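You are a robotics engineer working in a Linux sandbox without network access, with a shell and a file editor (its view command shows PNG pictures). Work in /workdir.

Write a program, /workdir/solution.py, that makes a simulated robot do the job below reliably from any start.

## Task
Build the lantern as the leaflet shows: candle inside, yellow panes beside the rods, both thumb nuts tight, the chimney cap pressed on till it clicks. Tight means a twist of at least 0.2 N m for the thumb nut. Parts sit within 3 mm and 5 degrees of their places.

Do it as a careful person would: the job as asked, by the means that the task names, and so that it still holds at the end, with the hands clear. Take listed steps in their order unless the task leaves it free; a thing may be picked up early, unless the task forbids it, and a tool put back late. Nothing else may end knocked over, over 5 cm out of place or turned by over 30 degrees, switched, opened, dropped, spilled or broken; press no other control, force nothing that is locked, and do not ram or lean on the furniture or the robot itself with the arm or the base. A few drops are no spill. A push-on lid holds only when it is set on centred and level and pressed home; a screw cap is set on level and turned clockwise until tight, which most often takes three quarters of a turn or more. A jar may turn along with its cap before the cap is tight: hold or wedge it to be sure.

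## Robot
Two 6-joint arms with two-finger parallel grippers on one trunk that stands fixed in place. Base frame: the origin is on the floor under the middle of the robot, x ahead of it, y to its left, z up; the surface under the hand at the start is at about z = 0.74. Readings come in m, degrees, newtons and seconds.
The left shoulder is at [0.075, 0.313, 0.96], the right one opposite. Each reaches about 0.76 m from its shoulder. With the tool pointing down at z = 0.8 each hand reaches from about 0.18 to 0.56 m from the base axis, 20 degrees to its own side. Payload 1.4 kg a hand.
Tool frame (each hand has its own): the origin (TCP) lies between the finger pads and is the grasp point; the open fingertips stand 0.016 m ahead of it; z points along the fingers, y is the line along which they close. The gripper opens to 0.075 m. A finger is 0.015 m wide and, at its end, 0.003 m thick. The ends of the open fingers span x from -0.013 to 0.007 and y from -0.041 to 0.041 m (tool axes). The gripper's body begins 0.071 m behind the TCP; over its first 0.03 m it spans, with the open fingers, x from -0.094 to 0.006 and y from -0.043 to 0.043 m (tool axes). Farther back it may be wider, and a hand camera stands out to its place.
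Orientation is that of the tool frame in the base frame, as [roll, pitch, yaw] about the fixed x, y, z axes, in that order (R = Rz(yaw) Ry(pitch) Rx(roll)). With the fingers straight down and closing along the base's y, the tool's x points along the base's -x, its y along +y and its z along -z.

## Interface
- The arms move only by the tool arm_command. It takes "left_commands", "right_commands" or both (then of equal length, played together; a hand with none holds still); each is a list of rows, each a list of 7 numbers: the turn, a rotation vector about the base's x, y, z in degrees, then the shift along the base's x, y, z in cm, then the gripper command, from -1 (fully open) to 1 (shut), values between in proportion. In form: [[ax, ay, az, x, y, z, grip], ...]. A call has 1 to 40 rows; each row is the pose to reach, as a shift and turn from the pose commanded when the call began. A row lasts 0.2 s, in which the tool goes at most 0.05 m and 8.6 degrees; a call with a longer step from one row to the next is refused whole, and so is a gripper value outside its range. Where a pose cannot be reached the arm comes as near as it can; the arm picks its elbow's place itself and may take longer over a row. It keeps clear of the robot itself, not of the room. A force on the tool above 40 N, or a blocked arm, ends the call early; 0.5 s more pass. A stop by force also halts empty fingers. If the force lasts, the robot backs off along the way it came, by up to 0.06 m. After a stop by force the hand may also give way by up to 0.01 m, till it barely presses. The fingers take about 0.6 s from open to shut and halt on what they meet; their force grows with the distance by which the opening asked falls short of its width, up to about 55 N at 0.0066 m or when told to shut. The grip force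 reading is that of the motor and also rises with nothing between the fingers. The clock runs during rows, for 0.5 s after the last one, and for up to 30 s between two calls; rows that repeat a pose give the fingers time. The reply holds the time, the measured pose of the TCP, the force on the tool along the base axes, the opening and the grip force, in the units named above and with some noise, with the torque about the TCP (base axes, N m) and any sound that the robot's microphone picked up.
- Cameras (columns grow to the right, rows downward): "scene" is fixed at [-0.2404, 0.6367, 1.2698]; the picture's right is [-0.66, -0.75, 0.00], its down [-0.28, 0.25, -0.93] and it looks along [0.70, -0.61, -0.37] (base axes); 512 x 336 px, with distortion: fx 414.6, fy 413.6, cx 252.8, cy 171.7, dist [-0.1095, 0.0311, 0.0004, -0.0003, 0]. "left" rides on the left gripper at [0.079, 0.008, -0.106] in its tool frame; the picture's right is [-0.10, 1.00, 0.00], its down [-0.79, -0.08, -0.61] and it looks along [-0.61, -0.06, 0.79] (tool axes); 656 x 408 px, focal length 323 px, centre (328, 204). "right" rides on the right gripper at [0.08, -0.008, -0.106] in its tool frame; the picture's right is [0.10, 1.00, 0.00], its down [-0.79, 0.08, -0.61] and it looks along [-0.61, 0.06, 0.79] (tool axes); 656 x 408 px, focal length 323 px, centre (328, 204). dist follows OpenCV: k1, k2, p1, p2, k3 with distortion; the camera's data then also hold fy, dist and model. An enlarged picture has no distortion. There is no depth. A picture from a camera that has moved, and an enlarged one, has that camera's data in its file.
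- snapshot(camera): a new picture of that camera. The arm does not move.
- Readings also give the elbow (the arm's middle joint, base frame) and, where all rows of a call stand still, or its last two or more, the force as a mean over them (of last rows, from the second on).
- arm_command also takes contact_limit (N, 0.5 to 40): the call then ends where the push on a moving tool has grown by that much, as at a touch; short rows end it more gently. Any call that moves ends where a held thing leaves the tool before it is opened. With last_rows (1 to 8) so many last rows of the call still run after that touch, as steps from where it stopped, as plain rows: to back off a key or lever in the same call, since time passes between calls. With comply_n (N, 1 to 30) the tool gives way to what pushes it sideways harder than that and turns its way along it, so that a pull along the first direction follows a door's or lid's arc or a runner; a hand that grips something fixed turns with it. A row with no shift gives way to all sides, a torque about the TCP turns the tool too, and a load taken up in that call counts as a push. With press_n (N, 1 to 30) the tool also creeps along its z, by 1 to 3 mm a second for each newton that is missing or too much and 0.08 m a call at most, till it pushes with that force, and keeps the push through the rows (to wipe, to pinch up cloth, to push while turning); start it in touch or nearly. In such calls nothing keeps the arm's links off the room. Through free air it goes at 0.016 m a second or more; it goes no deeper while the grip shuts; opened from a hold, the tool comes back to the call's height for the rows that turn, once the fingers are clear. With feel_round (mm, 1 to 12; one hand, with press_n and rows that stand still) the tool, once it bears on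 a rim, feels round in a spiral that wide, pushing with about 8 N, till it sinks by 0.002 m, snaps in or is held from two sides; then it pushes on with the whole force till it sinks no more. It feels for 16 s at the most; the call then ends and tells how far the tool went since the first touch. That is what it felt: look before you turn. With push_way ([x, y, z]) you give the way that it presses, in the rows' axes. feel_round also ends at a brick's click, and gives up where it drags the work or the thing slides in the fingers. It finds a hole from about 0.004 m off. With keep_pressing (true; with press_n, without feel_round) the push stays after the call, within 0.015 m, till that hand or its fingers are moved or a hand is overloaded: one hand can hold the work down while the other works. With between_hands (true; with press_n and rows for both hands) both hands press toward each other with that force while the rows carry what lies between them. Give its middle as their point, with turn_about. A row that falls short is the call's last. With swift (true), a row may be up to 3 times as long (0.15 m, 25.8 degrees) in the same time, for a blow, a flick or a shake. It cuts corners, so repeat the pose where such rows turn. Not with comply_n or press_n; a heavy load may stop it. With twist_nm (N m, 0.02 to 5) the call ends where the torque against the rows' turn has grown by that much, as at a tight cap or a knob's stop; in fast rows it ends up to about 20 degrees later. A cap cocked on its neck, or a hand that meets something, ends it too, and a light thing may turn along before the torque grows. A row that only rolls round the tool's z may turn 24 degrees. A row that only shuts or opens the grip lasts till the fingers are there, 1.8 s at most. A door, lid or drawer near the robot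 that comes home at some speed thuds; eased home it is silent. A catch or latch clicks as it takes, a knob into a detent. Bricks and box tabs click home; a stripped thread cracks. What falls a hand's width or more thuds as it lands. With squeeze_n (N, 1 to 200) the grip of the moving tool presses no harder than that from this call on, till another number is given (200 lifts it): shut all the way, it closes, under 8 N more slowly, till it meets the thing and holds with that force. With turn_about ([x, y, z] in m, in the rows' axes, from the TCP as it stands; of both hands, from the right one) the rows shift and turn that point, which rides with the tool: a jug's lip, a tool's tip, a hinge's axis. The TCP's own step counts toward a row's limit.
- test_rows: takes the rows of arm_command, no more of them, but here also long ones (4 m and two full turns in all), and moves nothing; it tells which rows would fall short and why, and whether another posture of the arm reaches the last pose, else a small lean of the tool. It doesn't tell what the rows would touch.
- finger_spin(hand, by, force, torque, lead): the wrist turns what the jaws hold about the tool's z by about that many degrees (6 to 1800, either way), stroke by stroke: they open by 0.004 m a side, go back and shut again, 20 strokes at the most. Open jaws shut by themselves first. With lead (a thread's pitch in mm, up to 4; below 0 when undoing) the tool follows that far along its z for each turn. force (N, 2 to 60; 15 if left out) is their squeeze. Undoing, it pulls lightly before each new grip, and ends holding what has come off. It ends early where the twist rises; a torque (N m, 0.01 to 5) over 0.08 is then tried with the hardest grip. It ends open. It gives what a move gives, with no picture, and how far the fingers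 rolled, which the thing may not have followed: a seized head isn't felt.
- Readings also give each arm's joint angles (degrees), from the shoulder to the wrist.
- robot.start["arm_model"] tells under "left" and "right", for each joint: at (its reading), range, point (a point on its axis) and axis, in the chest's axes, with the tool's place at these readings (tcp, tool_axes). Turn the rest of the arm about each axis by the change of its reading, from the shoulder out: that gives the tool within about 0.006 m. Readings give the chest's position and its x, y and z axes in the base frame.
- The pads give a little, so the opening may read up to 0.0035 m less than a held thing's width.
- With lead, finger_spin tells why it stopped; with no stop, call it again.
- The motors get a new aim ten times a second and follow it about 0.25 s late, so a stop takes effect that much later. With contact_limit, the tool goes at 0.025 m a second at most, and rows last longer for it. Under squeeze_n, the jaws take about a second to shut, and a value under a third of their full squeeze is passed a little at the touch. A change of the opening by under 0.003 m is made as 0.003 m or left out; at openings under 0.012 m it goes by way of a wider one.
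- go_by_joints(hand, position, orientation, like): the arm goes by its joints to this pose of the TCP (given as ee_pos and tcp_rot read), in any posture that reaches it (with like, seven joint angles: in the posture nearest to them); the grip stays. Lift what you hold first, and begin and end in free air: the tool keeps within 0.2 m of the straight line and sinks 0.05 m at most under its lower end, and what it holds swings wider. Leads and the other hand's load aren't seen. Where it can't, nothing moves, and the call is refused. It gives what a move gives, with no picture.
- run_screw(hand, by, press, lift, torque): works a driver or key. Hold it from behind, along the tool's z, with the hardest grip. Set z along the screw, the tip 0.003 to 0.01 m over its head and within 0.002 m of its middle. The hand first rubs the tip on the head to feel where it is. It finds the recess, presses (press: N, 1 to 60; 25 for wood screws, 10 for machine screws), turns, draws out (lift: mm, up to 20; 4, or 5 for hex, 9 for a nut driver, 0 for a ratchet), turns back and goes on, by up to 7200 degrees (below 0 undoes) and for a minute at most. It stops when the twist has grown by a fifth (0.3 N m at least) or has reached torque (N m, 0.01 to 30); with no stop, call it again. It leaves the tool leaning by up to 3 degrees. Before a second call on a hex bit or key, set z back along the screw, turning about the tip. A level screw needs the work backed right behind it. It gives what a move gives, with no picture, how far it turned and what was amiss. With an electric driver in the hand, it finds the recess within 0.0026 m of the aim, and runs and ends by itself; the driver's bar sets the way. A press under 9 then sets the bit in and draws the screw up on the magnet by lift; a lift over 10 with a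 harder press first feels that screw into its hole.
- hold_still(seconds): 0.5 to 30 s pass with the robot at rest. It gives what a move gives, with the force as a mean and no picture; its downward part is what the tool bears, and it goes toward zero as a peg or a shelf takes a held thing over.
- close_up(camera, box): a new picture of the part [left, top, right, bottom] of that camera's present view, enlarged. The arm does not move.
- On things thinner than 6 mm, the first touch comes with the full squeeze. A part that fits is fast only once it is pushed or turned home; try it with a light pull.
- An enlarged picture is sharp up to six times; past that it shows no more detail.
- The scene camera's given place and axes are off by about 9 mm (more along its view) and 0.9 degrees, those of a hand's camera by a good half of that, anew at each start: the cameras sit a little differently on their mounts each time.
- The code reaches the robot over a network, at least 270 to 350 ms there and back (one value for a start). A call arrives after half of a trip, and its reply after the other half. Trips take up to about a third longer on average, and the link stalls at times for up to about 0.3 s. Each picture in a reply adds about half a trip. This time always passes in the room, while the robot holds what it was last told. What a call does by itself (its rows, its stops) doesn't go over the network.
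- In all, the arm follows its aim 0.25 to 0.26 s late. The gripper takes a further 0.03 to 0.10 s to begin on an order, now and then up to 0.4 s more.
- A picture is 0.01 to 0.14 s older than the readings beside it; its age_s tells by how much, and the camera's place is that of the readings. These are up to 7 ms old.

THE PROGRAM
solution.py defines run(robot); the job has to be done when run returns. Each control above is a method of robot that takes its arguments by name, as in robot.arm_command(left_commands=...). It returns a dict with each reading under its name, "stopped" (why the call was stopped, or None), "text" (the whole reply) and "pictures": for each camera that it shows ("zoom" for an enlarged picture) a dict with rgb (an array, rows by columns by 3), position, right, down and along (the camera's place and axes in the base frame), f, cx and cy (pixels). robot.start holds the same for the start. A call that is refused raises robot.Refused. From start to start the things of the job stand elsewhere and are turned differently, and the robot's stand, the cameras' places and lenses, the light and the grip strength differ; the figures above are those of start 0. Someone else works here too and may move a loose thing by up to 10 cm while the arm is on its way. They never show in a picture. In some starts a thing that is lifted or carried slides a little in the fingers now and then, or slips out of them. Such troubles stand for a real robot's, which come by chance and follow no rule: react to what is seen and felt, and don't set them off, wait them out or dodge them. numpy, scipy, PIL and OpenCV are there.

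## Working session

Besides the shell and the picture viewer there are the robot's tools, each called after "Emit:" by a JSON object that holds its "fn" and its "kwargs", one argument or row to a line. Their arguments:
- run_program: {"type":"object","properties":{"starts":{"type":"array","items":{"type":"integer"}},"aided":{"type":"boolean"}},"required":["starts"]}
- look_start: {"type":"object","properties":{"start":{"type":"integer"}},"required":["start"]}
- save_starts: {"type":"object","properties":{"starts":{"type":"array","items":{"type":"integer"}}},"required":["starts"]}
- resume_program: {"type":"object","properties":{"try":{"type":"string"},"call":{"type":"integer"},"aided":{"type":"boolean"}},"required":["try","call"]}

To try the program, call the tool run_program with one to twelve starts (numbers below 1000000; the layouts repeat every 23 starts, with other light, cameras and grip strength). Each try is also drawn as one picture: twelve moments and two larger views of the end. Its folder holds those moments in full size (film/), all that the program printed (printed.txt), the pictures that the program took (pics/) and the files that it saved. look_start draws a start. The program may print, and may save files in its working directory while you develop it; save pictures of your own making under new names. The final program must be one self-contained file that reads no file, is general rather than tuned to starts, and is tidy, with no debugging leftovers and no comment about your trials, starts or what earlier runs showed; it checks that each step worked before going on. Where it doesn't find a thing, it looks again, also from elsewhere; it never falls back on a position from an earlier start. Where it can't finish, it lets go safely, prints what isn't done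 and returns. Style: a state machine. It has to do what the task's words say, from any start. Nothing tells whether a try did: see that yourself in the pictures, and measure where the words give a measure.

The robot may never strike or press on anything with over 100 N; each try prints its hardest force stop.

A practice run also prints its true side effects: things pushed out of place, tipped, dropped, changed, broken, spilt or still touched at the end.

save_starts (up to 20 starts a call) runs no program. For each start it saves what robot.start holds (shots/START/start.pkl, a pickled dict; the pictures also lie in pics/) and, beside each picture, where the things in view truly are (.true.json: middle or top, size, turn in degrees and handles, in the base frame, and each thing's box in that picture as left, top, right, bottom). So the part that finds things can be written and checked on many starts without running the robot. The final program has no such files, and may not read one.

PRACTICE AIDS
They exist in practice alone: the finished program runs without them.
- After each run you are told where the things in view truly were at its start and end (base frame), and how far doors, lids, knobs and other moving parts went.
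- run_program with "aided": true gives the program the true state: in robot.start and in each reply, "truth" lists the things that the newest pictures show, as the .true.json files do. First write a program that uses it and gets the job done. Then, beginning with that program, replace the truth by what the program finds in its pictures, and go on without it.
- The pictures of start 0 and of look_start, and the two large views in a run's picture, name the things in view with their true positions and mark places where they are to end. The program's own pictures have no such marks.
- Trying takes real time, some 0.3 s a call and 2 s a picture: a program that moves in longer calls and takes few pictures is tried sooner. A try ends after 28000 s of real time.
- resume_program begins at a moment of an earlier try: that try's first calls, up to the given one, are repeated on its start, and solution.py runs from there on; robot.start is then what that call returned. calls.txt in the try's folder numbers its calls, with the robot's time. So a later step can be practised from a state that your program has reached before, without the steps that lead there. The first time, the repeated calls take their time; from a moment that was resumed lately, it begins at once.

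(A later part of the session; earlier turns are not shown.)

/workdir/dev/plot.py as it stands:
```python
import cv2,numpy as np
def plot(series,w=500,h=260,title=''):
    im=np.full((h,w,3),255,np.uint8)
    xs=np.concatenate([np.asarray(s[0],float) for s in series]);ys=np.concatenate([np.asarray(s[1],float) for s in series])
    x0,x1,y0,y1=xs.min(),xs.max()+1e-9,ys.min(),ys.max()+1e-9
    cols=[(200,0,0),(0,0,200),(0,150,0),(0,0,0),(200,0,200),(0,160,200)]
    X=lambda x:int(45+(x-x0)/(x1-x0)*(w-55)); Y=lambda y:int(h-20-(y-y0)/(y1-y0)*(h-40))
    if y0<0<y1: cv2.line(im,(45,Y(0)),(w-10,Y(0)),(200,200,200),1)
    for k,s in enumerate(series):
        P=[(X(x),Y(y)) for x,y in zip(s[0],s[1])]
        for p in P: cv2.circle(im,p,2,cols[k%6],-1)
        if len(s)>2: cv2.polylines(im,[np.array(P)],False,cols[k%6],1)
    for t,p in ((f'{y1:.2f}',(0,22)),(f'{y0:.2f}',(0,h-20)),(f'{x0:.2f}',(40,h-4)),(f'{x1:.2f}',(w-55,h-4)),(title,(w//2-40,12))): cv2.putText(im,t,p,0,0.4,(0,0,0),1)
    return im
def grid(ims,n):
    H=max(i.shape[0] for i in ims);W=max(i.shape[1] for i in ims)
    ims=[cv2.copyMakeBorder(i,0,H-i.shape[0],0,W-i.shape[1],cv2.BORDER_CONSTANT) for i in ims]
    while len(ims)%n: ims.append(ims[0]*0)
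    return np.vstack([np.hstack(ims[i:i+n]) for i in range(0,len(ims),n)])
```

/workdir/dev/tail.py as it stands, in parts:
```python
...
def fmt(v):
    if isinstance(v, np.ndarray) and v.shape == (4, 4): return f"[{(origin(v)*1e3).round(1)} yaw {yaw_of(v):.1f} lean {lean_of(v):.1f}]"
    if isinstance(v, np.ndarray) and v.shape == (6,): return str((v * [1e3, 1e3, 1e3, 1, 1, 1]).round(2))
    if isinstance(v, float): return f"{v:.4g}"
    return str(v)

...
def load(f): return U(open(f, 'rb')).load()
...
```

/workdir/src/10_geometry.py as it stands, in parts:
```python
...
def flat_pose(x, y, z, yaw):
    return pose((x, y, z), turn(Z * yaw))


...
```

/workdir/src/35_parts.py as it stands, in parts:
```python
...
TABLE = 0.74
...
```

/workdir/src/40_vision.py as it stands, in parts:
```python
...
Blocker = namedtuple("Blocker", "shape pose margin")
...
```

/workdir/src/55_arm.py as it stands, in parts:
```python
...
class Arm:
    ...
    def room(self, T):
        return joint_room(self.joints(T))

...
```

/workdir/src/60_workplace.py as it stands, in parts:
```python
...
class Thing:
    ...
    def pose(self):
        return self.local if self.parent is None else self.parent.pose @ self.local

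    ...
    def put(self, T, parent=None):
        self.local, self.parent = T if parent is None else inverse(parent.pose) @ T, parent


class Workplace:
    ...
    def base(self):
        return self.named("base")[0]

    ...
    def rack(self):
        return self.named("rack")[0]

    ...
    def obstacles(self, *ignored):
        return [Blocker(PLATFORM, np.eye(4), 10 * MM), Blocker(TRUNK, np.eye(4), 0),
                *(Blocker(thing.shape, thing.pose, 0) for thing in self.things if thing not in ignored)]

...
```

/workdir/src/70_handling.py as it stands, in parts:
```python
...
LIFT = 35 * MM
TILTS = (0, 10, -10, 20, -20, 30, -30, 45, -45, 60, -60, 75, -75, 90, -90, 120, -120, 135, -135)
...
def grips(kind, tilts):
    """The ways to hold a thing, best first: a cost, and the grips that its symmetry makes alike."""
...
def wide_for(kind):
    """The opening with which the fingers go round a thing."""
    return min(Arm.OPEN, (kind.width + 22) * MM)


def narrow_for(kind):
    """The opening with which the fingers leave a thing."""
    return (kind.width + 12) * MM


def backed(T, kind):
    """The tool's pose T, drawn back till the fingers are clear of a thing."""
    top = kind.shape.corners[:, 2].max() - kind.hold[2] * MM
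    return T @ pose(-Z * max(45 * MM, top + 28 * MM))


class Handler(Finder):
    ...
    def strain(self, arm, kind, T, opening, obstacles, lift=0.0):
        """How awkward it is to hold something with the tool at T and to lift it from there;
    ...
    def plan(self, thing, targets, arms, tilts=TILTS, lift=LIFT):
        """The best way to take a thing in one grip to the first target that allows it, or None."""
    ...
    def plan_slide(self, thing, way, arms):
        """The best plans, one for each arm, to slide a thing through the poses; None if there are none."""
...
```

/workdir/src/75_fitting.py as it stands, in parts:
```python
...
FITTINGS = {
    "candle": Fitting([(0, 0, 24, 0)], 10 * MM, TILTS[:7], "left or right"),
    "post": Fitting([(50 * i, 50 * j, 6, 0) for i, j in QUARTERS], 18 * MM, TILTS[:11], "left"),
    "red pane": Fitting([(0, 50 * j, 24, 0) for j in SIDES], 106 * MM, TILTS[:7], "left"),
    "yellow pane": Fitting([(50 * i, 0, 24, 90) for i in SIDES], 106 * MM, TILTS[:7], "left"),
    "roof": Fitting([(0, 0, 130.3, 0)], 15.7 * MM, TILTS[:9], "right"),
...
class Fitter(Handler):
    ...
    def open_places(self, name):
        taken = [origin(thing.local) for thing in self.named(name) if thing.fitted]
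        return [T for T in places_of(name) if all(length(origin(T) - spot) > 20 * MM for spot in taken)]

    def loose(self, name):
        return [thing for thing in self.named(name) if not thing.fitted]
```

```bash
cd /workdir; ls runs/033_start136/ck | sort -n | tail -4; cat dev/base.py | head -60; cat dev/lay.py; cat dev/main.py; cat dev/build.py
```

```text
209.pkl
215.pkl
225.pkl
230.pkl
import glob,pickle,json,sys,os,time
for _f in sorted(glob.glob('/workdir/src/*.py')): exec(compile(open(_f).read(),_f,'exec'))
sys.path.insert(0,'/workdir/dev')
from plot import plot,grid
np.set_printoptions(precision=4,suppress=True,linewidth=200)
def campose(p): return pose(p['position'],Rotation.from_matrix(np.c_[p['right'],p['down'],p['along']]).as_matrix())
def loadpic(run,k):
    f=glob.glob(f'/workdir/runs/{run}/pics/{k:03d}_*.png')[0]
    d=json.load(open(f[:-4]+'.json')); d['rgb']=cv2.imread(f)[:,:,::-1].copy(); return d
def pic(run,k,slack=.002):
    d=loadpic(run,k); return Picture(d,campose(d),slack)
def draw(pic,items,sc=1,flip=True,txt='',sp=5):
    im=cv2.resize(pic.rgb[:,:,::-1],None,fx=sc,fy=sc,interpolation=cv2.INTER_CUBIC if sc>=1 else cv2.INTER_AREA)
    cols=[(0,0,255),(255,0,255),(255,128,0),(255,255,255),(0,255,255)]
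    for i,it in enumerate(items):
        shape,T=it[:2]; P,W=facing_edges(pic,shape,T,sp/min(sc,1))
        U=pic.pixels(apply(T,P))
        for u in U[pic.shows(U)]: 
            v=(u+0.5)*sc-0.5
            cv2.circle(im,(int(round(v[0]*16)),int(round(v[1]*16))),10,cols[i%5],-1,cv2.LINE_AA,4)
    if flip: im=im[::-1,::-1].copy()
    cv2.putText(im,txt,(3,14),0,0.5,(0,255,255),1)
    return im
def show(ims,n,f='a'): cv2.imwrite(f'/workdir/tmp/{f}.png',grid(ims,n))
def bundle(make,params,views,fixed=(),reaches=(10,6,4,3,2),prior=None,psd=1.0):
    """views: list of [[(picture,key,offset)],T,blockers]; make(key,**params) (mm); fits parameters and poses"""
    names=[k for k in params if k not in fixed]; p0=dict(params)
    for reach in reaches:
        cache={}
        def shp(key,k=None,e=0):
            if (key,k,e) not in cache: cache[key,k,e]=make(key,**({**params,k:params[k]+e} if k else params))
            return cache[key,k,e]
        data=[]
        for vi,(pics,T,others) in enumerate(views):
            for pic,key in pics:
                sh=shp(key); eye=apply(inverse(T),pic.eye); sp=6*length(sh.middle-eye)/pic.f
                P,W=sh.samples(eye,sp); px,n=edge_pixels(pic,T,P,W)
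                keep=pic.shows(px)&~sh.hides(eye,2*P-eye if sh.smooth else P,-0.12e-3)&(np.abs((W*unit(P-eye)).sum(1))<.985)
                for o in others:
                    bk=inverse(o.pose); keep&=~o.shape.hides(apply(bk,pic.eye),apply(bk@T,P),o.margin)
                if not keep.any(): continue
                px,n=px[keep],n[keep]; off,_=pic.edges_near(px,n,reach)
                off=np.take_along_axis(off,np.abs(off).argmin(1)[:,None],1)[:,0]
                m=EdgeMatch.__new__(EdgeMatch); m.picture,m.points,m.normals=pic,P[keep],n
                Jp=m.rates(T); Js=[]
                for k in names:
                    for e in (1e-4,-1e-4):
                        P2,_=shp(key,k,e).samples(eye,sp)
                        if len(P2)==len(P): break
                    Js.append(((pic.pixels(apply(T,P2[keep]))-px)*n).sum(1)/e if len(P2)==len(P) else 0*off)
                ok=np.abs(off)<1e3; data.append((vi,np.c_[Jp,np.array(Js).T][ok],off[ok]))
        nv=6*len(views); x=np.zeros(nv+len(names))
        for it in range(8):
            H=np.diag(np.r_[np.tile(1/np.square(prior[1]) if prior else [1e4]*3+[0.1]*3,len(views)),[1/psd**2]*len(names)]); b=np.zeros(len(x))
            if prior: b[:nv]=np.diag(H)[:nv]*np.concatenate([step_between(v[1],t) for v,t in zip(views,prior[0])])
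            R=[]
            for vi,J,r in data:
                ix=np.r_[6*vi:6*vi+6,nv:len(x)]; e=r-J@x[ix]; R.append(e)
                w=1/(1+(e/max(0.6,reach*0.25))**2)**2; H[np.ix_(ix,ix)]+=J.T@(J*w[:,None]); b[ix]+=J.T@(w*r)
            x=np.linalg.solve(H,b)
"""layouts from the true files, as a Handler with a stub robot"""
from base import *
class Stub:
    def __init__(s,st): s.start=st; s.calls=0
def truths(n):
    out=[]
    for f in sorted(glob.glob(f'/workdir/shots/{n}/pics/*.true.json')):
        for t in json.load(open(f))['things']:
            if not any(t['name']==o['name'] and length(np.subtract(t['centre'],o['centre']))<0.004 for o in out): out.append(t)
    return out
def world(n,cls=None):
    st=pickle.load(open(f'/workdir/shots/{n}/start.pkl','rb')); w=(cls or Handler)(Stub(st)); ts=truths(n)
    g=lambda k:[t for t in ts if k in t['name']]
    b=g('lantern base')[0]; w.things.append(Thing(KINDS['base'],np.eye(4),w.calibration)); w.calibration.place_base(flat_pose(*b['centre'][:2],TABLE,b['yaw']))
    posts=np.array(sorted(t['centre'] for t in g('grooved post'))); yaw=heading(posts[-1]-posts[0]); R=turn(Z*yaw)
    assert len(posts)==4,n
    c=posts.mean(0)+R[:,1]*.066
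    rack=Thing(KINDS['rack'],flat_pose(c[0],c[1],TABLE,yaw)); w.things.append(rack)
    for x in RACK_ROW:
        w.things.append(Thing(KINDS['post'], pose(vec(x, -66, 10) * MM), rack))
        w.things.append(Thing(KINDS['red pane' if x > 0 else 'yellow pane'], flat_pose(x * MM, 40 * MM, 10 * MM, 90), rack))
    for k,nm in (('lantern roof','roof'),('parts board','board'),('thumb nut','nut'),('chimney cap','cap'),('candle','candle')):
        for t in g(k):
            kind=KINDS[nm]; R=turn(Z*t['yaw'])@turn(Y*t['tilt'])
            w.things.append(Thing(kind,pose(t['centre']-R@kind.shape.middle,R)))
    for arm in w.arms:
        arm.q=arm.goal=arm.joints(pose((0.29, ROOTS[arm.hand][1], 1.04), tool_axes(0, 20)))
    w.ts=ts
    return w
def against_truth(w, thing, T):
    """the fitted pose's centre relative to the base, less the true one (base axes, mm)"""
    b = truth('lantern base'); nm = {'post': 'grooved post', 'red pane': 'red glass', 'yellow pane': 'yellow glass', 'candle': 'candle', 'roof': 'lantern roof', 'nut': 'thumb nut', 'cap': 'chimney cap'}[thing.kind.name]
    ts = truth(nm)
    if not b or not ts: return ''
    rel = apply(T, thing.shape.middle) - w.base.centre
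    t = min(ts, key=lambda t: length(np.subtract(t['centre'], b[0]['centre']) - rel))
    return f"vs truth {((rel - np.subtract(t['centre'], b[0]['centre'])) * 1e3).round(1)} tilt {t.get('tilt')}"

def checkpoint(job, state):
    os.makedirs('ck', exist_ok=True); job.state = state
    dump(job, f"ck/{DEV['robot'].calls}.pkl"); say('=====', state, job.part.kind.name if job.part and state in ('fetch', 'regrip') else '')
    if 'lookouts' in CONFIG and state == 'choose':
        say('things', *(f"{t.kind.name} {fmt(t.pose)}" for t in job.things if t.parent is None))
        for k, (arm, picture) in enumerate(job.lookouts(job.right)): dump((picture, DEV['robot'].truth), f'dbg/lookout{k}.pkl')
        return True
    return CONFIG.get('until') in (state, f'{state}:{job.part and job.part.kind.name}') or job.setbacks > int(CONFIG.get('setbacks', 99)) or os.path.exists('/workdir/STOP')

def run(robot):
    robot = DEV['robot'] = Wrap(robot)
    for k in CONFIG.get('skip', '').split(','): FITTINGS.pop(k.replace('_', ' '), None)
    try:
        if 'ck' in CONFIG:
            job = load('/workdir/runs/' + CONFIG['ck'] + '.pkl'); robot.calls = int(CONFIG['ck'].split('/')[-1])
            if 'do' in CONFIG: exec(open(f"/workdir/dev/{CONFIG['do']}.py").read(), globals(), globals().update(job=job, robot=robot) or globals())
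            state = CONFIG.get('state', job.state)
        else:
            job, state = Job(robot), 'survey'
        job.work(state)
        say('END')
    except Exception:
        import traceback; say(traceback.format_exc())
    print(' ' * 2500)
"""build.py [final] [key=value ...]: writes /workdir/solution.py"""
import glob,sys,json,re
src=''
for f in sorted(glob.glob('/workdir/src/*.py')): src+=('\n\n' if src else '')+open(f).read().rstrip('\n')+'\n'
args=dict(a.split('=',1) if '=' in a else (a,1) for a in sys.argv[1:])
if 'final' in args:
    src=''.join(l for l in src.splitlines(True) if '#DBG' not in l)
else:
    src+=open('/workdir/dev/tail.py').read().replace("json.load(open('/workdir/dev/config.json'))",repr(args))
    src+='\n'+open('/workdir/dev/'+args.get('main','main')+'.py').read()
compile(src,'solution.py','exec'); open('/workdir/solution.py','w').write(src); print(len(src.splitlines()),'lines')
```

```bash
cd /workdir; cat src/60_workplace.py; for s in 120 130 122; do echo == $s; grep -n 'TROUBLE\|END' runs/033_start$s/trace.txt | cut -c1-200; done
```

```text
# ---------------------------------------------------------------- the workplace

# Ways to look at something: heading, steepness, distance, and the camera's roll and pan.
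VIEWS = np.array(list(itertools.product(
    range(-120, 121, 15), range(22, 90, 8), (0.8, 1, 1.2, 1.45, 1.75), range(-70, 71, 35), (-22, 0, 22))))
PARKED = {hand: pose((0.29, root[1], 1.04), tool_axes(0, 20)) for hand, root in ROOTS.items()}


class Thing:
    """A part or a fixture; it rides on its parent, which may be another thing or an arm."""

    def __init__(self, kind, T, parent=None):
        self.kind, self.shape = kind, kind.shape
        self.parent, self.local, self.slot = parent, T, None
        self.fitted = self.lost = False
        self.fast = self.shape not in FASTENERS

    @property
    def pose(self):
        return self.local if self.parent is None else self.parent.pose @ self.local

    @property
    def centre(self):
        return apply(self.pose, self.shape.middle)

    def put(self, T, parent=None):
        self.local, self.parent = T if parent is None else inverse(parent.pose) @ T, parent


class Workplace:
    """The two arms and the things that are known to be around them; plans moves between them."""

    MARGIN, LIMBS_APART = 22 * MM, 140 * MM
    CLEAR_SIGHT = 20.0

    def __init__(self, robot):
        self.robot = robot
        self.calibration = Calibration({
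            hand: inverse(read_tool(robot.start, hand)) @ read_camera(robot.start["pictures"][hand])
            for hand in ROOTS})
        self.left, self.right = self.arms = [Arm(robot, hand, self.calibration) for hand in ROOTS]
        self.things, self.setbacks, self.chance = [], 0, np.random.default_rng(0)

    def other(self, arm):
        return self.right if arm is self.left else self.left

    def named(self, name):
        return [thing for thing in self.things if thing.kind.name == name]

    @property
    def base(self):
        return self.named("base")[0]

    @property
    def rack(self):
        return self.named("rack")[0]

    def group(self, thing):
        """A thing with all that rides on it."""
        return [other for other in self.things if thing in (other, other.parent)]

    def whole(self, thing):
        """What a thing stands in, or else the thing itself."""
        return thing.parent if thing.parent in self.things else thing

    def obstacles(self, *ignored):
        return [Blocker(PLATFORM, np.eye(4), 10 * MM), Blocker(TRUNK, np.eye(4), 0),
                *(Blocker(thing.shape, thing.pose, 0) for thing in self.things if thing not in ignored)]

    def other_hand(self, arm):
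        other = self.other(arm)
        return Blocker(other.shape, other.pose, 30 * MM)

    def gap(self, bodies, T, obstacles, limit=MARGIN):
        """How far bodies (shape and pose on the tool) stay from everything, the tool being at T."""
        gap = limit
        for shape, local in bodies:
            place = T @ local
            gap = min(gap, apply(place, shape.corners)[:, 2].min() - TABLE)
            for other in obstacles:
                reach = max(gap, 1 * MM) + other.margin
                gap = min(gap, gap_between(shape, place, other.shape, other.pose, reach) - other.margin)
        return gap

    def elbow_room(self, arm, q, beside):
        """How far an arm at the angles q stays from the other arm at the angles beside."""
        return cdist(limbs(arm.hand, q), limbs(self.other(arm).hand, beside)).min() - self.LIMBS_APART

    @staticmethod
    def bodies(arm):
        return [(arm.shape, np.eye(4))] + ([(arm.held.shape, arm.held.local)] if arm.held else [])

    def route(self, arm, goal):
        """Joint angles that take the tool to the goal, clear of everything; None if no way is found."""
        bodies, obstacles = self.bodies(arm), [*self.obstacles(arm.held), self.other_hand(arm)]
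        first, last, ends = arm.goal, arm.joints(goal), [arm.aimed, goal]

        def clearance(q, T):
            return min(self.gap(bodies, T, obstacles), self.elbow_room(arm, q, self.other(arm).q))

        end_gaps = [clearance(q, T) - 3 * MM for q, T in zip((first, last), ends)]
        if end_gaps[1] < -3 * MM:
            return None
        lowest = min(T[2, 3] for T in ends) - 5 * MM

        def free(q):
            T = self.calibration.tool(arm.hand, q)
            needed = min(self.MARGIN, *(gap + 0.15 * length(origin(T) - origin(end))
                                        for gap, end in zip(end_gaps, ends)))
            return T[2, 3] > lowest and T[0, 3] < 0.72 and clearance(q, T) > needed - 0.1 * MM

        stops = [arm.joints(rise(T, height)) for T in ends for height in (0.02, 0.04, 0.07, 0.1, 0.15)]
        stops += [first + share * (last - first) + self.chance.normal((0, -0.5, -0.3, 0, 0, 0)) * size
                  for share, size in itertools.product((0, 0.5, 1), np.geomspace(4, 30, 40))]
        return shortest_way(np.vstack([first, last, np.clip(stops, JOINT_LOW + 2, JOINT_HIGH - 2)]), free)

    def travel(self, arm, T, exact=False, ask_way=True):
        if not exact and near(arm.aimed, T, 5 * MM, 2):
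            return
        path = self.route(arm, T)
        if path is None and ask_way:
            self.park(self.other(arm))
            path = self.route(arm, T)
        if path is None:
            raise Trouble(f"no free way for the {arm.hand} arm")
        if exact:
            arm.settle(path)
        else:
            arm.play(path)

    def park(self, arm):
        self.travel(arm, PARKED[arm.hand], ask_way=False)

    def vantage(self, arm, subject, points, distance, elevation, azimuth=None, tried=(), beside=None):
        """A pose of the tool from which its camera shows the points, unlike the views tried and
        clear of the other hand, parked or at the poses beside. After setbacks the choice varies."""
        target, mount = points.mean(0), self.calibration.mount(arm.hand)
        if azimuth is None:
            azimuth = heading(target - ROOTS[arm.hand])
        turned_by, steep, stretch, roll, pan = VIEWS.T
        sights = np.array([toward(*angles) for angles in zip(azimuth + turned_by, -steep)])
        costs = np.square([turned_by / 35, (steep - elevation) / 16, np.log(stretch) / 0.3, roll / 45, pan / 16]).sum(0)
        costs += sum(8 * np.exp((sights @ old - 1) / 0.06) for old in tried)
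        costs += self.chance.random(len(VIEWS)) * min(2 * self.setbacks, 6)
        other = self.other(arm)
        beside = beside or [PARKED[other.hand]]
        bodies, postures = self.bodies(arm), [other.joints(T) for T in beside]
        obstacles = [*self.obstacles(arm.held), *(Blocker(other.shape, T, 15 * MM) for T in beside)]
        blockers = [*self.blockers(arm, subject)[1:], *(Blocker(other.shape, T, 0) for T in beside[:1])]
        foreground = np.array([(target[0] - 0.07, target[1], TABLE)])
        best, least = None, math.inf
        for k in np.argsort(costs):
            if costs[k] >= least:
                break
            sight, eye = sights[k], target - sights[k] * distance * stretch[k]
            R = turn(sight * roll[k]) @ tool_axes(heading(sight), 90 - steep[k] - self.CLEAR_SIGHT)
            R = R @ turn(mount[:3, 1] * pan[k])
            T = pose(eye - R @ origin(mount), R)
            q = arm.joints(T)
            room = min([0.03, *(self.elbow_room(arm, q, posture) for posture in postures)]) if joint_room(q) > 5 else 0
            if room > 0.015:
                room = self.gap(bodies, T, obstacles, room)
            if room > 0.015:
                cost = (costs[k] + 300 * (0.03 - room) + 12 * hidden(eye, points, blockers).mean()
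                        + 6 * PLATFORM.hides(eye, foreground, 0)[0])
                if cost < least:
                    best, least = T, cost
                    self.view_cost = cost, VIEWS[k]  #DBG
        if best is None:
            raise Trouble(f"no place for the {arm.hand} arm to look from")
        return best

    def blockers(self, arm, subject):
        """What may hide the subject's things from an arm's camera."""
        other = self.other(arm)
        return [Blocker(other.shape, other.pose, 6 * MM), Blocker(PLATFORM, np.eye(4), 8 * MM),
                *(Blocker(thing.shape, thing.pose, 1 * MM) for thing in self.things
                  if thing not in subject and thing.shape is not BOARD)]

    def look(self, arm, points=None, most=4.0):
        """A picture from the arm's camera, enlarged as far as the points stay in it."""
        if points is None:
            data = self.robot.snapshot(camera=arm.hand)["pictures"][arm.hand]
        else:
            box = zoom_box(arm.lens, arm.camera, points, most)
            data = self.robot.close_up(camera=arm.hand, box=box)["pictures"]["zoom"]
        given = self.calibration.given_mounts[arm.hand]
        arm.q = backward(arm.hand, read_camera(data) @ inverse(given))
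        picture = Picture(data, arm.camera)
        picture.mask_out(hand_shape(arm.opening), arm.pose, picture.f / 60)
        picture.tag = (arm.hand, self.robot.calls, arm.q)  #DBG
        return picture


def shortest_way(stops, free):
    """The shortest way from the first of these joint angles to the second, by way of any others."""
    strides = (stops[:, None] - stops) / JOINT_STRIDE
    costs, counts = np.linalg.norm(strides, axis=2) + 1, np.abs(strides).max(2).astype(int) + 1

    @lru_cache(maxsize=None)
    def passable(a, b):
        steps = np.linspace(stops[a], stops[b], 2 * counts[a, b] + 1)[1:-1]
        return all(free(steps[k]) for k in np.argsort((np.arange(len(steps)) * 0.618 + 0.5) % 1))

    for stop in range(2, len(stops)):
        if not passable(0, 1) and not free(stops[stop]):
            costs[stop] = costs[:, stop] = np.inf
    for _ in range(500):
        onward, legs = dijkstra(costs, indices=1, return_predecessors=True)[1], []
        if onward[0] < 0:
            break
        while not legs or legs[-1][1] != 1:
            start = legs[-1][1] if legs else 0
            legs.append((start, onward[start]))
        blocked = next((leg for leg in legs if not passable(*leg)), None)
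        if blocked is None:
            return [q for a, b in legs for q in np.linspace(stops[a], stops[b], counts[a, b] + 1)][1:]
        costs[blocked] = costs[blocked[::-1]] = np.inf
    return None


def zoom_box(lens, place, points, most):
    size, seen = lens.size, apply(inverse(place), points)
    pixels = seen[:, :2] / np.maximum(seen[:, 2:], 0.02) * lens.f + lens.centre
    low, high = np.clip(pixels.min(0) - 14, 0, size), np.clip(pixels.max(0) + 14, 0, size)
    half = size / 2 * np.clip(((high - low) / size).max(), 1 / most, 0.98)
    middle = np.clip((low + high) / 2, half, size - half)
    return [float(v) for v in (*(middle - half), *(middle + half))]
== 120
448:645 t1611 END
== 130
455:643 t1546 END
== 122
413:610 t1513 TROUBLE fetch the cap is not where it was
448:656 t1650 END
```

```bash
cd /workdir/dev; cat > /workdir/tmp/p1.py <<'E'
from base import *
j=load('/workdir/runs/033_start136/ck/230.pkl')
print('base',fmt(j.base.pose),'rack',fmt(j.rack.pose))
for t in j.things: print(t.kind.name,t.fitted,fmt(t.pose))
print(j.open_places('red pane'))
for th in j.loose('red pane')+j.loose('yellow pane'):
  kind=th.kind
  for place in j.open_places(kind.name):
    target=j.base.pose@place
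    print(kind.name,fmt(th.pose),'->',fmt(target))
    there=[*j.obstacles(th),Blocker(th.shape,target,0)]
    for cost,alike in grips(kind,TILTS[:7]):
        a=j.left
        f=[j.strain(a,kind,th.pose@G,wide_for(kind),j.obstacles(),LIFT) for G in alike]
        l=[j.strain(a,kind,target@G,narrow_for(kind),there,FITTINGS[kind.name].entry+LIFT/2) for G in alike]
        print('  ',round(cost,2),np.round(f,1),np.round(l,1),[round(a.room(th.pose@G),1) for G in alike],[round(a.room(backed(th.pose@G,kind)),1) for G in alike])
E
cp /workdir/tmp/p1.py p1.py; python3 p1.py
```

```text
base [[284.5 -24.1 740. ] yaw 86.6 lean 0.0] rack [[458.6 212.4 740.1] yaw -6.2 lean 0.4]
base False [[284.5 -24.1 740. ] yaw 86.6 lean 0.0]
rack False [[458.6 212.4 740.1] yaw -6.2 lean 0.4]
post True [[331.4 -77.1 746. ] yaw -93.4 lean 0.0]
post True [[231.6 -71.1 746. ] yaw -93.4 lean 0.0]
post True [[337.4  22.8 746. ] yaw -93.4 lean 0.0]
post True [[237.6  28.8 746. ] yaw -93.4 lean 0.0]
yellow pane False [[394.3 259.7 749.8] yaw 83.8 lean 0.4]
yellow pane False [[440.1 254.7 749.8] yaw 83.8 lean 0.4]
red pane True [[334.4 -27.1 764. ] yaw 86.6 lean 0.0]
red pane False [[531.5 244.7 749.8] yaw 83.8 lean 0.4]
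roof False [[ 652.2 -296.4  751.6] yaw 6.1 lean 0.7]
board False [[ 573.1 -307.9  740. ] yaw 0.6 lean 0.0]
nut False [[ 457.3 -275.6  747.5] yaw -179.0 lean 51.8]
nut False [[ 495.2 -333.5  748.7] yaw -0.0 lean 0.5]
cap False [[ 493.4 -430.8  744.2] yaw -91.3 lean 19.4]
candle True [[284.5 -24.1 764. ] yaw 131.6 lean 0.0]
[array([[1.   , 0.   , 0.   , 0.   ],
       [0.   , 1.   , 0.   , 0.05 ],
       [0.   , 0.   , 1.   , 0.024],
       [0.   , 0.   , 0.   , 1.   ]])]
red pane [[531.5 244.7 749.8] yaw 83.8 lean 0.4] -> [[234.6 -21.1 764. ] yaw 86.6 lean 0.0]
   0.0 [inf inf] [inf inf] [12.4, 12.4] [2.5, 2.5]
   0.16 [inf inf] [inf 3.3] [12.3, 12.3] [2.3, 2.3]
   0.16 [inf inf] [inf inf] [11.3, 11.2] [1.0, 0.9]
   0.64 [inf inf] [inf 2.6] [11.0, 10.9] [0.3, 0.2]
   0.64 [inf inf] [inf inf] [8.8, 8.8] [-2.7, -2.7]
   1.44 [inf inf] [inf 2.4] [8.1, 8.0] [-4.0, -4.1]
   1.44 [inf inf] [inf inf] [4.6, 4.6] [-10.4, -10.3]
   4.0 [inf inf] [inf inf] [11.6, 11.6] [1.5, 1.5]
   4.16 [inf inf] [inf 3.5] [11.5, 11.5] [1.3, 1.2]
   4.16 [inf inf] [inf inf] [10.5, 10.4] [-0.1, -0.1]
   4.64 [inf inf] [inf 2.6] [10.1, 10.1] [-0.8, -0.9]
   4.64 [inf inf] [inf inf] [7.9, 7.9] [-4.0, -4.0]
   5.44 [inf inf] [inf 2.4] [7.1, 7.0] [-5.3, -5.4]
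   5.44 [inf inf] [inf inf] [3.5, 3.5] [-12.9, -12.8]
   8.0 [inf inf] [inf inf] [10.8, 10.8] [0.5, 0.4]
   8.16 [inf inf] [inf 3.7] [10.7, 10.7] [0.2, 0.2]
   8.16 [inf inf] [inf inf] [9.6, 9.6] [-1.2, -1.3]
   8.64 [inf inf] [inf 2.6] [9.2, 9.2] [-1.9, -2.0]
   8.64 [inf inf] [inf inf] [7.0, 7.0] [-5.4, -5.3]
   9.44 [inf inf] [inf 2.4] [6.2, 6.1] [-6.7, -6.8]
   9.44 [inf inf] [inf inf] [2.5, 2.5] [-17.1, -17.0]
yellow pane [[394.3 259.7 749.8] yaw 83.8 lean 0.4] -> [[281.5 -74.1 764. ] yaw 176.6 lean 0.0]
   0.0 [2.5 2.4] [inf inf] [32.3, 34.4] [25.1, 25.0]
   0.16 [2.6 2.5] [inf inf] [27.4, 31.1] [24.5, 24.5]
   0.16 [2.4 2.3] [inf inf] [33.8, 33.7] [24.2, 24.2]
   0.64 [2.9 2.7] [inf 4.3] [22.2, 25.8] [19.6, 22.5]
   0.64 [2.4 2.3] [11.8  inf] [31.9, 31.9] [22.1, 22.1]
   1.44 [3.5 3.1] [inf inf] [16.3, 19.9] [12.3, 15.8]
   1.44 [2.4 2.3] [inf inf] [28.8, 28.8] [18.6, 18.6]
   4.0 [2.5 2.4] [inf inf] [32.3, 33.6] [24.2, 24.2]
   4.16 [2.6 2.5] [inf inf] [27.3, 31.0] [23.7, 23.6]
   4.16 [2.4 2.3] [inf inf] [32.9, 32.9] [23.4, 23.4]
   4.64 [2.9 2.7] [inf 4.3] [22.0, 25.6] [19.4, 21.6]
   4.64 [2.4 2.3] [11.6  inf] [31.0, 31.0] [21.2, 21.2]
   5.44 [3.5 3.1] [inf inf] [16.0, 19.5] [12.0, 15.4]
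   5.44 [2.4 2.4] [inf inf] [27.9, 27.9] [17.6, 17.7]
   8.0 [2.5 2.4] [inf inf] [32.3, 32.8] [23.3, 23.3]
   8.16 [2.6 2.5] [inf inf] [27.2, 30.8] [22.8, 22.7]
   8.16 [2.4 2.3] [inf inf] [32.1, 32.0] [22.5, 22.5]
   8.64 [2.9 2.7] [inf 4.7] [21.7, 25.3] [19.2, 20.7]
   8.64 [2.4 2.3] [10.6  inf] [30.2, 30.2] [20.3, 20.4]
   9.44 [3.6 3.2] [inf inf] [15.6, 19.2] [11.6, 15.0]
   9.44 [2.5 2.4] [inf inf] [27.0, 27.0] [16.7, 16.8]
yellow pane [[394.3 259.7 749.8] yaw 83.8 lean 0.4] -> [[287.5  25.8 764. ] yaw 176.6 lean 0.0]
   0.0 [2.5 2.4] [inf inf] [32.3, 34.4] [25.1, 25.0]
   0.16 [2.6 2.5] [inf 3.8] [27.4, 31.1] [24.5, 24.5]
   0.16 [2.4 2.3] [inf inf] [33.8, 33.7] [24.2, 24.2]
   0.64 [2.9 2.7] [inf  3.] [22.2, 25.8] [19.6, 22.5]
   0.64 [2.4 2.3] [inf inf] [31.9, 31.9] [22.1, 22.1]
   1.44 [3.5 3.1] [inf inf] [16.3, 19.9] [12.3, 15.8]
   1.44 [2.4 2.3] [inf inf] [28.8, 28.8] [18.6, 18.6]
   4.0 [2.5 2.4] [inf inf] [32.3, 33.6] [24.2, 24.2]
   4.16 [2.6 2.5] [inf 3.7] [27.3, 31.0] [23.7, 23.6]
   4.16 [2.4 2.3] [inf inf] [32.9, 32.9] [23.4, 23.4]
   4.64 [2.9 2.7] [inf 2.9] [22.0, 25.6] [19.4, 21.6]
   4.64 [2.4 2.3] [inf inf] [31.0, 31.0] [21.2, 21.2]
   5.44 [3.5 3.1] [inf inf] [16.0, 19.5] [12.0, 15.4]
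   5.44 [2.4 2.4] [inf inf] [27.9, 27.9] [17.6, 17.7]
   8.0 [2.5 2.4] [inf inf] [32.3, 32.8] [23.3, 23.3]
   8.16 [2.6 2.5] [inf 3.9] [27.2, 30.8] [22.8, 22.7]
   8.16 [2.4 2.3] [inf inf] [32.1, 32.0] [22.5, 22.5]
   8.64 [2.9 2.7] [inf 2.9] [21.7, 25.3] [19.2, 20.7]
   8.64 [2.4 2.3] [inf inf] [30.2, 30.2] [20.3, 20.4]
   9.44 [3.6 3.2] [inf inf] [15.6, 19.2] [11.6, 15.0]
   9.44 [2.5 2.4] [inf inf] [27.0, 27.0] [16.7, 16.8]
yellow pane [[440.1 254.7 749.8] yaw 83.8 lean 0.4] -> [[281.5 -74.1 764. ] yaw 176.6 lean 0.0]
   0.0 [2.6 2.5] [inf inf] [29.4, 29.4] [20.5, 20.5]
   0.16 [2.7 2.6] [inf inf] [27.2, 29.1] [20.1, 20.0]
   0.16 [2.6 2.5] [inf inf] [28.6, 28.6] [19.6, 19.6]
   0.64 [2.9 2.8] [inf 4.3] [22.5, 26.2] [18.3, 18.2]
   0.64 [2.6 2.5] [11.8  inf] [26.8, 26.7] [17.4, 17.4]
   1.44 [3.3 3.2] [inf inf] [17.3, 20.9] [13.8, 14.7]
   1.44 [2.7 2.7] [inf inf] [23.6, 23.6] [13.7, 13.8]
   4.0 [2.6 2.6] [inf inf] [28.6, 28.6] [19.7, 19.7]
   4.16 [2.8 2.7] [inf inf] [27.1, 28.3] [19.3, 19.2]
   4.16 [2.6 2.5] [inf inf] [27.9, 27.8] [18.8, 18.8]
   4.64 [3.  2.9] [inf 4.3] [22.3, 26.0] [17.4, 17.3]
   4.64 [2.6 2.6] [11.6  inf] [25.9, 25.9] [16.6, 16.6]
   5.44 [3.3 3.2] [inf inf] [17.0, 20.6] [13.5, 13.8]
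   5.44 [2.8 2.8] [inf inf] [22.8, 22.8] [12.8, 12.9]
   8.0 [2.7 2.6] [inf inf] [27.9, 27.8] [18.9, 18.8]
   8.16 [2.8 2.7] [inf inf] [27.0, 27.5] [18.4, 18.4]
   8.16 [2.6 2.6] [inf inf] [27.1, 27.0] [18.0, 17.9]
   8.64 [3.  2.9] [inf 4.7] [22.1, 25.7] [16.6, 16.4]
   8.64 [2.7 2.6] [10.6  inf] [25.1, 25.1] [15.7, 15.7]
   9.44 [3.4 3.3] [inf inf] [16.7, 20.3] [13.0, 12.9]
   9.44 [2.9 2.8] [inf inf] [21.9, 21.9] [11.9, 12.0]
yellow pane [[440.1 254.7 749.8] yaw 83.8 lean 0.4] -> [[287.5  25.8 764. ] yaw 176.6 lean 0.0]
   0.0 [2.6 2.5] [inf inf] [29.4, 29.4] [20.5, 20.5]
   0.16 [2.7 2.6] [inf 3.8] [27.2, 29.1] [20.1, 20.0]
   0.16 [2.6 2.5] [inf inf] [28.6, 28.6] [19.6, 19.6]
   0.64 [2.9 2.8] [inf  3.] [22.5, 26.2] [18.3, 18.2]
   0.64 [2.6 2.5] [inf inf] [26.8, 26.7] [17.4, 17.4]
   1.44 [3.3 3.2] [inf inf] [17.3, 20.9] [13.8, 14.7]
   1.44 [2.7 2.7] [inf inf] [23.6, 23.6] [13.7, 13.8]
   4.0 [2.6 2.6] [inf inf] [28.6, 28.6] [19.7, 19.7]
   4.16 [2.8 2.7] [inf 3.7] [27.1, 28.3] [19.3, 19.2]
   4.16 [2.6 2.5] [inf inf] [27.9, 27.8] [18.8, 18.8]
   4.64 [3.  2.9] [inf 2.9] [22.3, 26.0] [17.4, 17.3]
   4.64 [2.6 2.6] [inf inf] [25.9, 25.9] [16.6, 16.6]
   5.44 [3.3 3.2] [inf inf] [17.0, 20.6] [13.5, 13.8]
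   5.44 [2.8 2.8] [inf inf] [22.8, 22.8] [12.8, 12.9]
   8.0 [2.7 2.6] [inf inf] [27.9, 27.8] [18.9, 18.8]
   8.16 [2.8 2.7] [inf 3.9] [27.0, 27.5] [18.4, 18.4]
   8.16 [2.6 2.6] [inf inf] [27.1, 27.0] [18.0, 17.9]
   8.64 [3.  2.9] [inf 2.9] [22.1, 25.7] [16.6, 16.4]
   8.64 [2.7 2.6] [inf inf] [25.1, 25.1] [15.7, 15.7]
   9.44 [3.4 3.3] [inf inf] [16.7, 20.3] [13.0, 12.9]
   9.44 [2.9 2.8] [inf inf] [21.9, 21.9] [11.9, 12.0]
```

```bash
cd /workdir/dev; cat > p1.py <<'E'
from base import *
j=load('/workdir/runs/033_start136/ck/230.pkl')
a=j.left
th=j.loose('red pane')[0]; kind=th.kind
for y in (0.21,0.28,0.35,0.42):
  for yaw in (-20,0,15):
    row=[]
    for x in (0.42,0.43,0.44,0.45,0.46):
        j.rack.put(flat_pose(x,y,TABLE,yaw))
        out=[]
        for t in (th,j.loose('yellow pane')[0]):
            p=j.plan(t,[j.base.pose@j.open_places(t.kind.name)[0]],[a],TILTS[:7],0.1235)
            out.append('  - ' if p is None else '%4.1f'%a.room(backed(t.pose@p.grip,kind)))
        pl=j.plan_slide(j.rack,[flat_pose(x+.08,y,TABLE,yaw),flat_pose(x+.04,y,TABLE,yaw),j.rack.pose],[a])
        row.append('/'.join(out)+('+' if pl else '!'))
    print(y,yaw,'   '.join(row))
E
python3 p1.py; head -30 /workdir/tmp/layouts.txt | cut -c1-220
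```

```text
0.21 -20 14.7/30.7+   12.8/30.3+   10.7/29.8+    8.3/29.3+    7.3/28.6+
0.21 0 14.6/28.8+   12.8/28.3+   10.7/27.7+    8.3/27.1+    5.5/26.3+
0.21 15 23.7/29.7+   22.2/32.1+   20.7/34.5+   19.0/35.2+   17.1/34.6+
0.28 -20 20.6/34.8+   18.9/35.3+   17.1/34.8+   15.0/34.1+   12.5/33.4+
0.28 0 13.0/22.7+   11.1/22.8+    9.0/22.9+    7.4/22.9+    4.6/23.0+
0.28 15 18.8/31.1+   17.4/31.2+   15.8/30.8+   14.0/30.4+   12.0/30.0+
0.35 -20 24.4/36.0+   22.8/38.5+   20.9/38.4+   18.8/37.6+   16.4/36.8+
0.35 0 16.4/31.6+   14.5/31.0+   12.4/30.3+    9.9/29.6+    7.0/28.8+
0.35 15 12.1/24.0+   10.5/24.6+    9.8/25.2+    7.5/24.8+    4.9/24.4+
0.42 -20 26.2/40.8+   24.3/41.0+   22.3/40.2+   20.0/39.3+   17.4/38.3+
0.42 0 17.6/35.1+   15.5/34.3+   13.0/33.5+   10.2/32.6+   12.7/31.6+
0.42 15 11.5/28.5+    9.1/27.7+    6.4/26.8+    3.1/25.9+     - /24.9+
--- 0 [0.2365, 0.4901, 0.9651] [0.3169, -0.1086, 0.9654] [0.0001, 0.0, 0.9598] [-0.2404  0.6367  1.2698]
   chimney cap [0.479, -0.353, 0.757] [0.034, 0.034, 0.024] 7.0 22
   lantern base [0.486, 0.076, 0.813] [0.188, 0.134, 0.146] -106.0 0
   lantern roof [0.603, -0.239, 0.781] [0.188, 0.134, 0.062] -95.0 0
   pillar candle [0.371, -0.104, 0.77] [0.038, 0.038, 0.06] -67.0 0
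   square parts board [0.568, -0.236, 0.745] [0.22, 0.22, 0.01] -95.0 0
   teal t-shirt [0.503, 0.589, 0.772] None None None
   thumb nut [0.39, -0.193, 0.747] [0.026, 0.026, 0.015] 150.0 0
   thumb nut [0.491, -0.257, 0.757] [0.026, 0.026, 0.015] 85.0 0
   gro [0.453, 0.258] -90.0 gro [0.499, 0.258] -90.0 gro [0.545, 0.258] -90.0 gro [0.591, 0.258] -90.0 red [0.543, 0.364] -90.0 red [0.589, 0.364] -90.0 yel [0.454, 0.364] -90.0 yel [0.5, 0.364] -90.0
--- 1 [0.238, 0.4917, 0.9645] [0.3208, -0.0901, 0.9648] [-0.0001, -0.0001, 0.9599] [ 0.2016 -0.8988  1.1265]
   chimney cap [0.446, -0.32, 0.758] [0.034, 0.034, 0.024] 8.0 25
   lantern base [0.475, 0.079, 0.813] [0.188, 0.134, 0.146] -76.0 0
   lantern roof [0.632, -0.312, 0.781] [0.188, 0.134, 0.062] -157.0 0
   pillar candle [0.4, -0.108, 0.77] [0.038, 0.038, 0.06] -123.0 0
   square parts board [0.565, -0.227, 0.745] [0.22, 0.22, 0.01] -88.0 0
   teal t-shirt [0.503, 0.589, 0.772] None None None
   thumb nut [0.491, -0.256, 0.757] [0.026, 0.026, 0.015] 92.0 0
   thumb nut [0.503, -0.176, 0.757] [0.026, 0.026, 0.015] 30.0 0
   gro [0.441, 0.264] -98.0 gro [0.486, 0.258] -98.0 gro [0.532, 0.251] -98.0 gro [0.577, 0.245] -98.0 red [0.545, 0.356] -98.0 red [0.591, 0.35] -98.0 yel [0.457, 0.369] -98.0 yel [0.503, 0.363] -98.0
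--- 2 [0.2599, 0.4632, 0.9908] [0.3051, -0.138, 1.0121] [-0.0001, 0.0, 0.9601] [ 0.1141 -0.8396  1.1901]
   chimney cap [0.494, -0.414, 0.752] [0.034, 0.034, 0.024] 11.0 0
   lantern base [0.494, 0.018, 0.813] [0.188, 0.134, 0.146] -111.0 0
   lantern roof [0.646, -0.326, 0.781] [0.188, 0.134, 0.062] 176.0 0
   pillar candle [0.415, -0.225, 0.77] [0.038, 0.038, 0.06] 141.0 0
   square parts board [0.56, -0.26, 0.745] [0.22, 0.22, 0.01] -90.0 0
   teal t-shirt [0.503, 0.539, 0.772] None None None
   thumb nut [0.485, -0.287, 0.757] [0.026, 0.026, 0.015] 90.0 0
   thumb nut [0.501, -0.243, 0.757] [0.026, 0.026, 0.015] 38.0 0
   gro [0.466, 0.182] -81.0 gro [0.512, 0.189] -81.0 gro [0.557, 0.197] -81.0 gro [0.603, 0.204] -81.0 red [0.539, 0.301] -81.0 red [0.584, 0.308] -81.0 yel [0.451, 0.287] -81.0 yel [0.497, 0.294] -81.0
```

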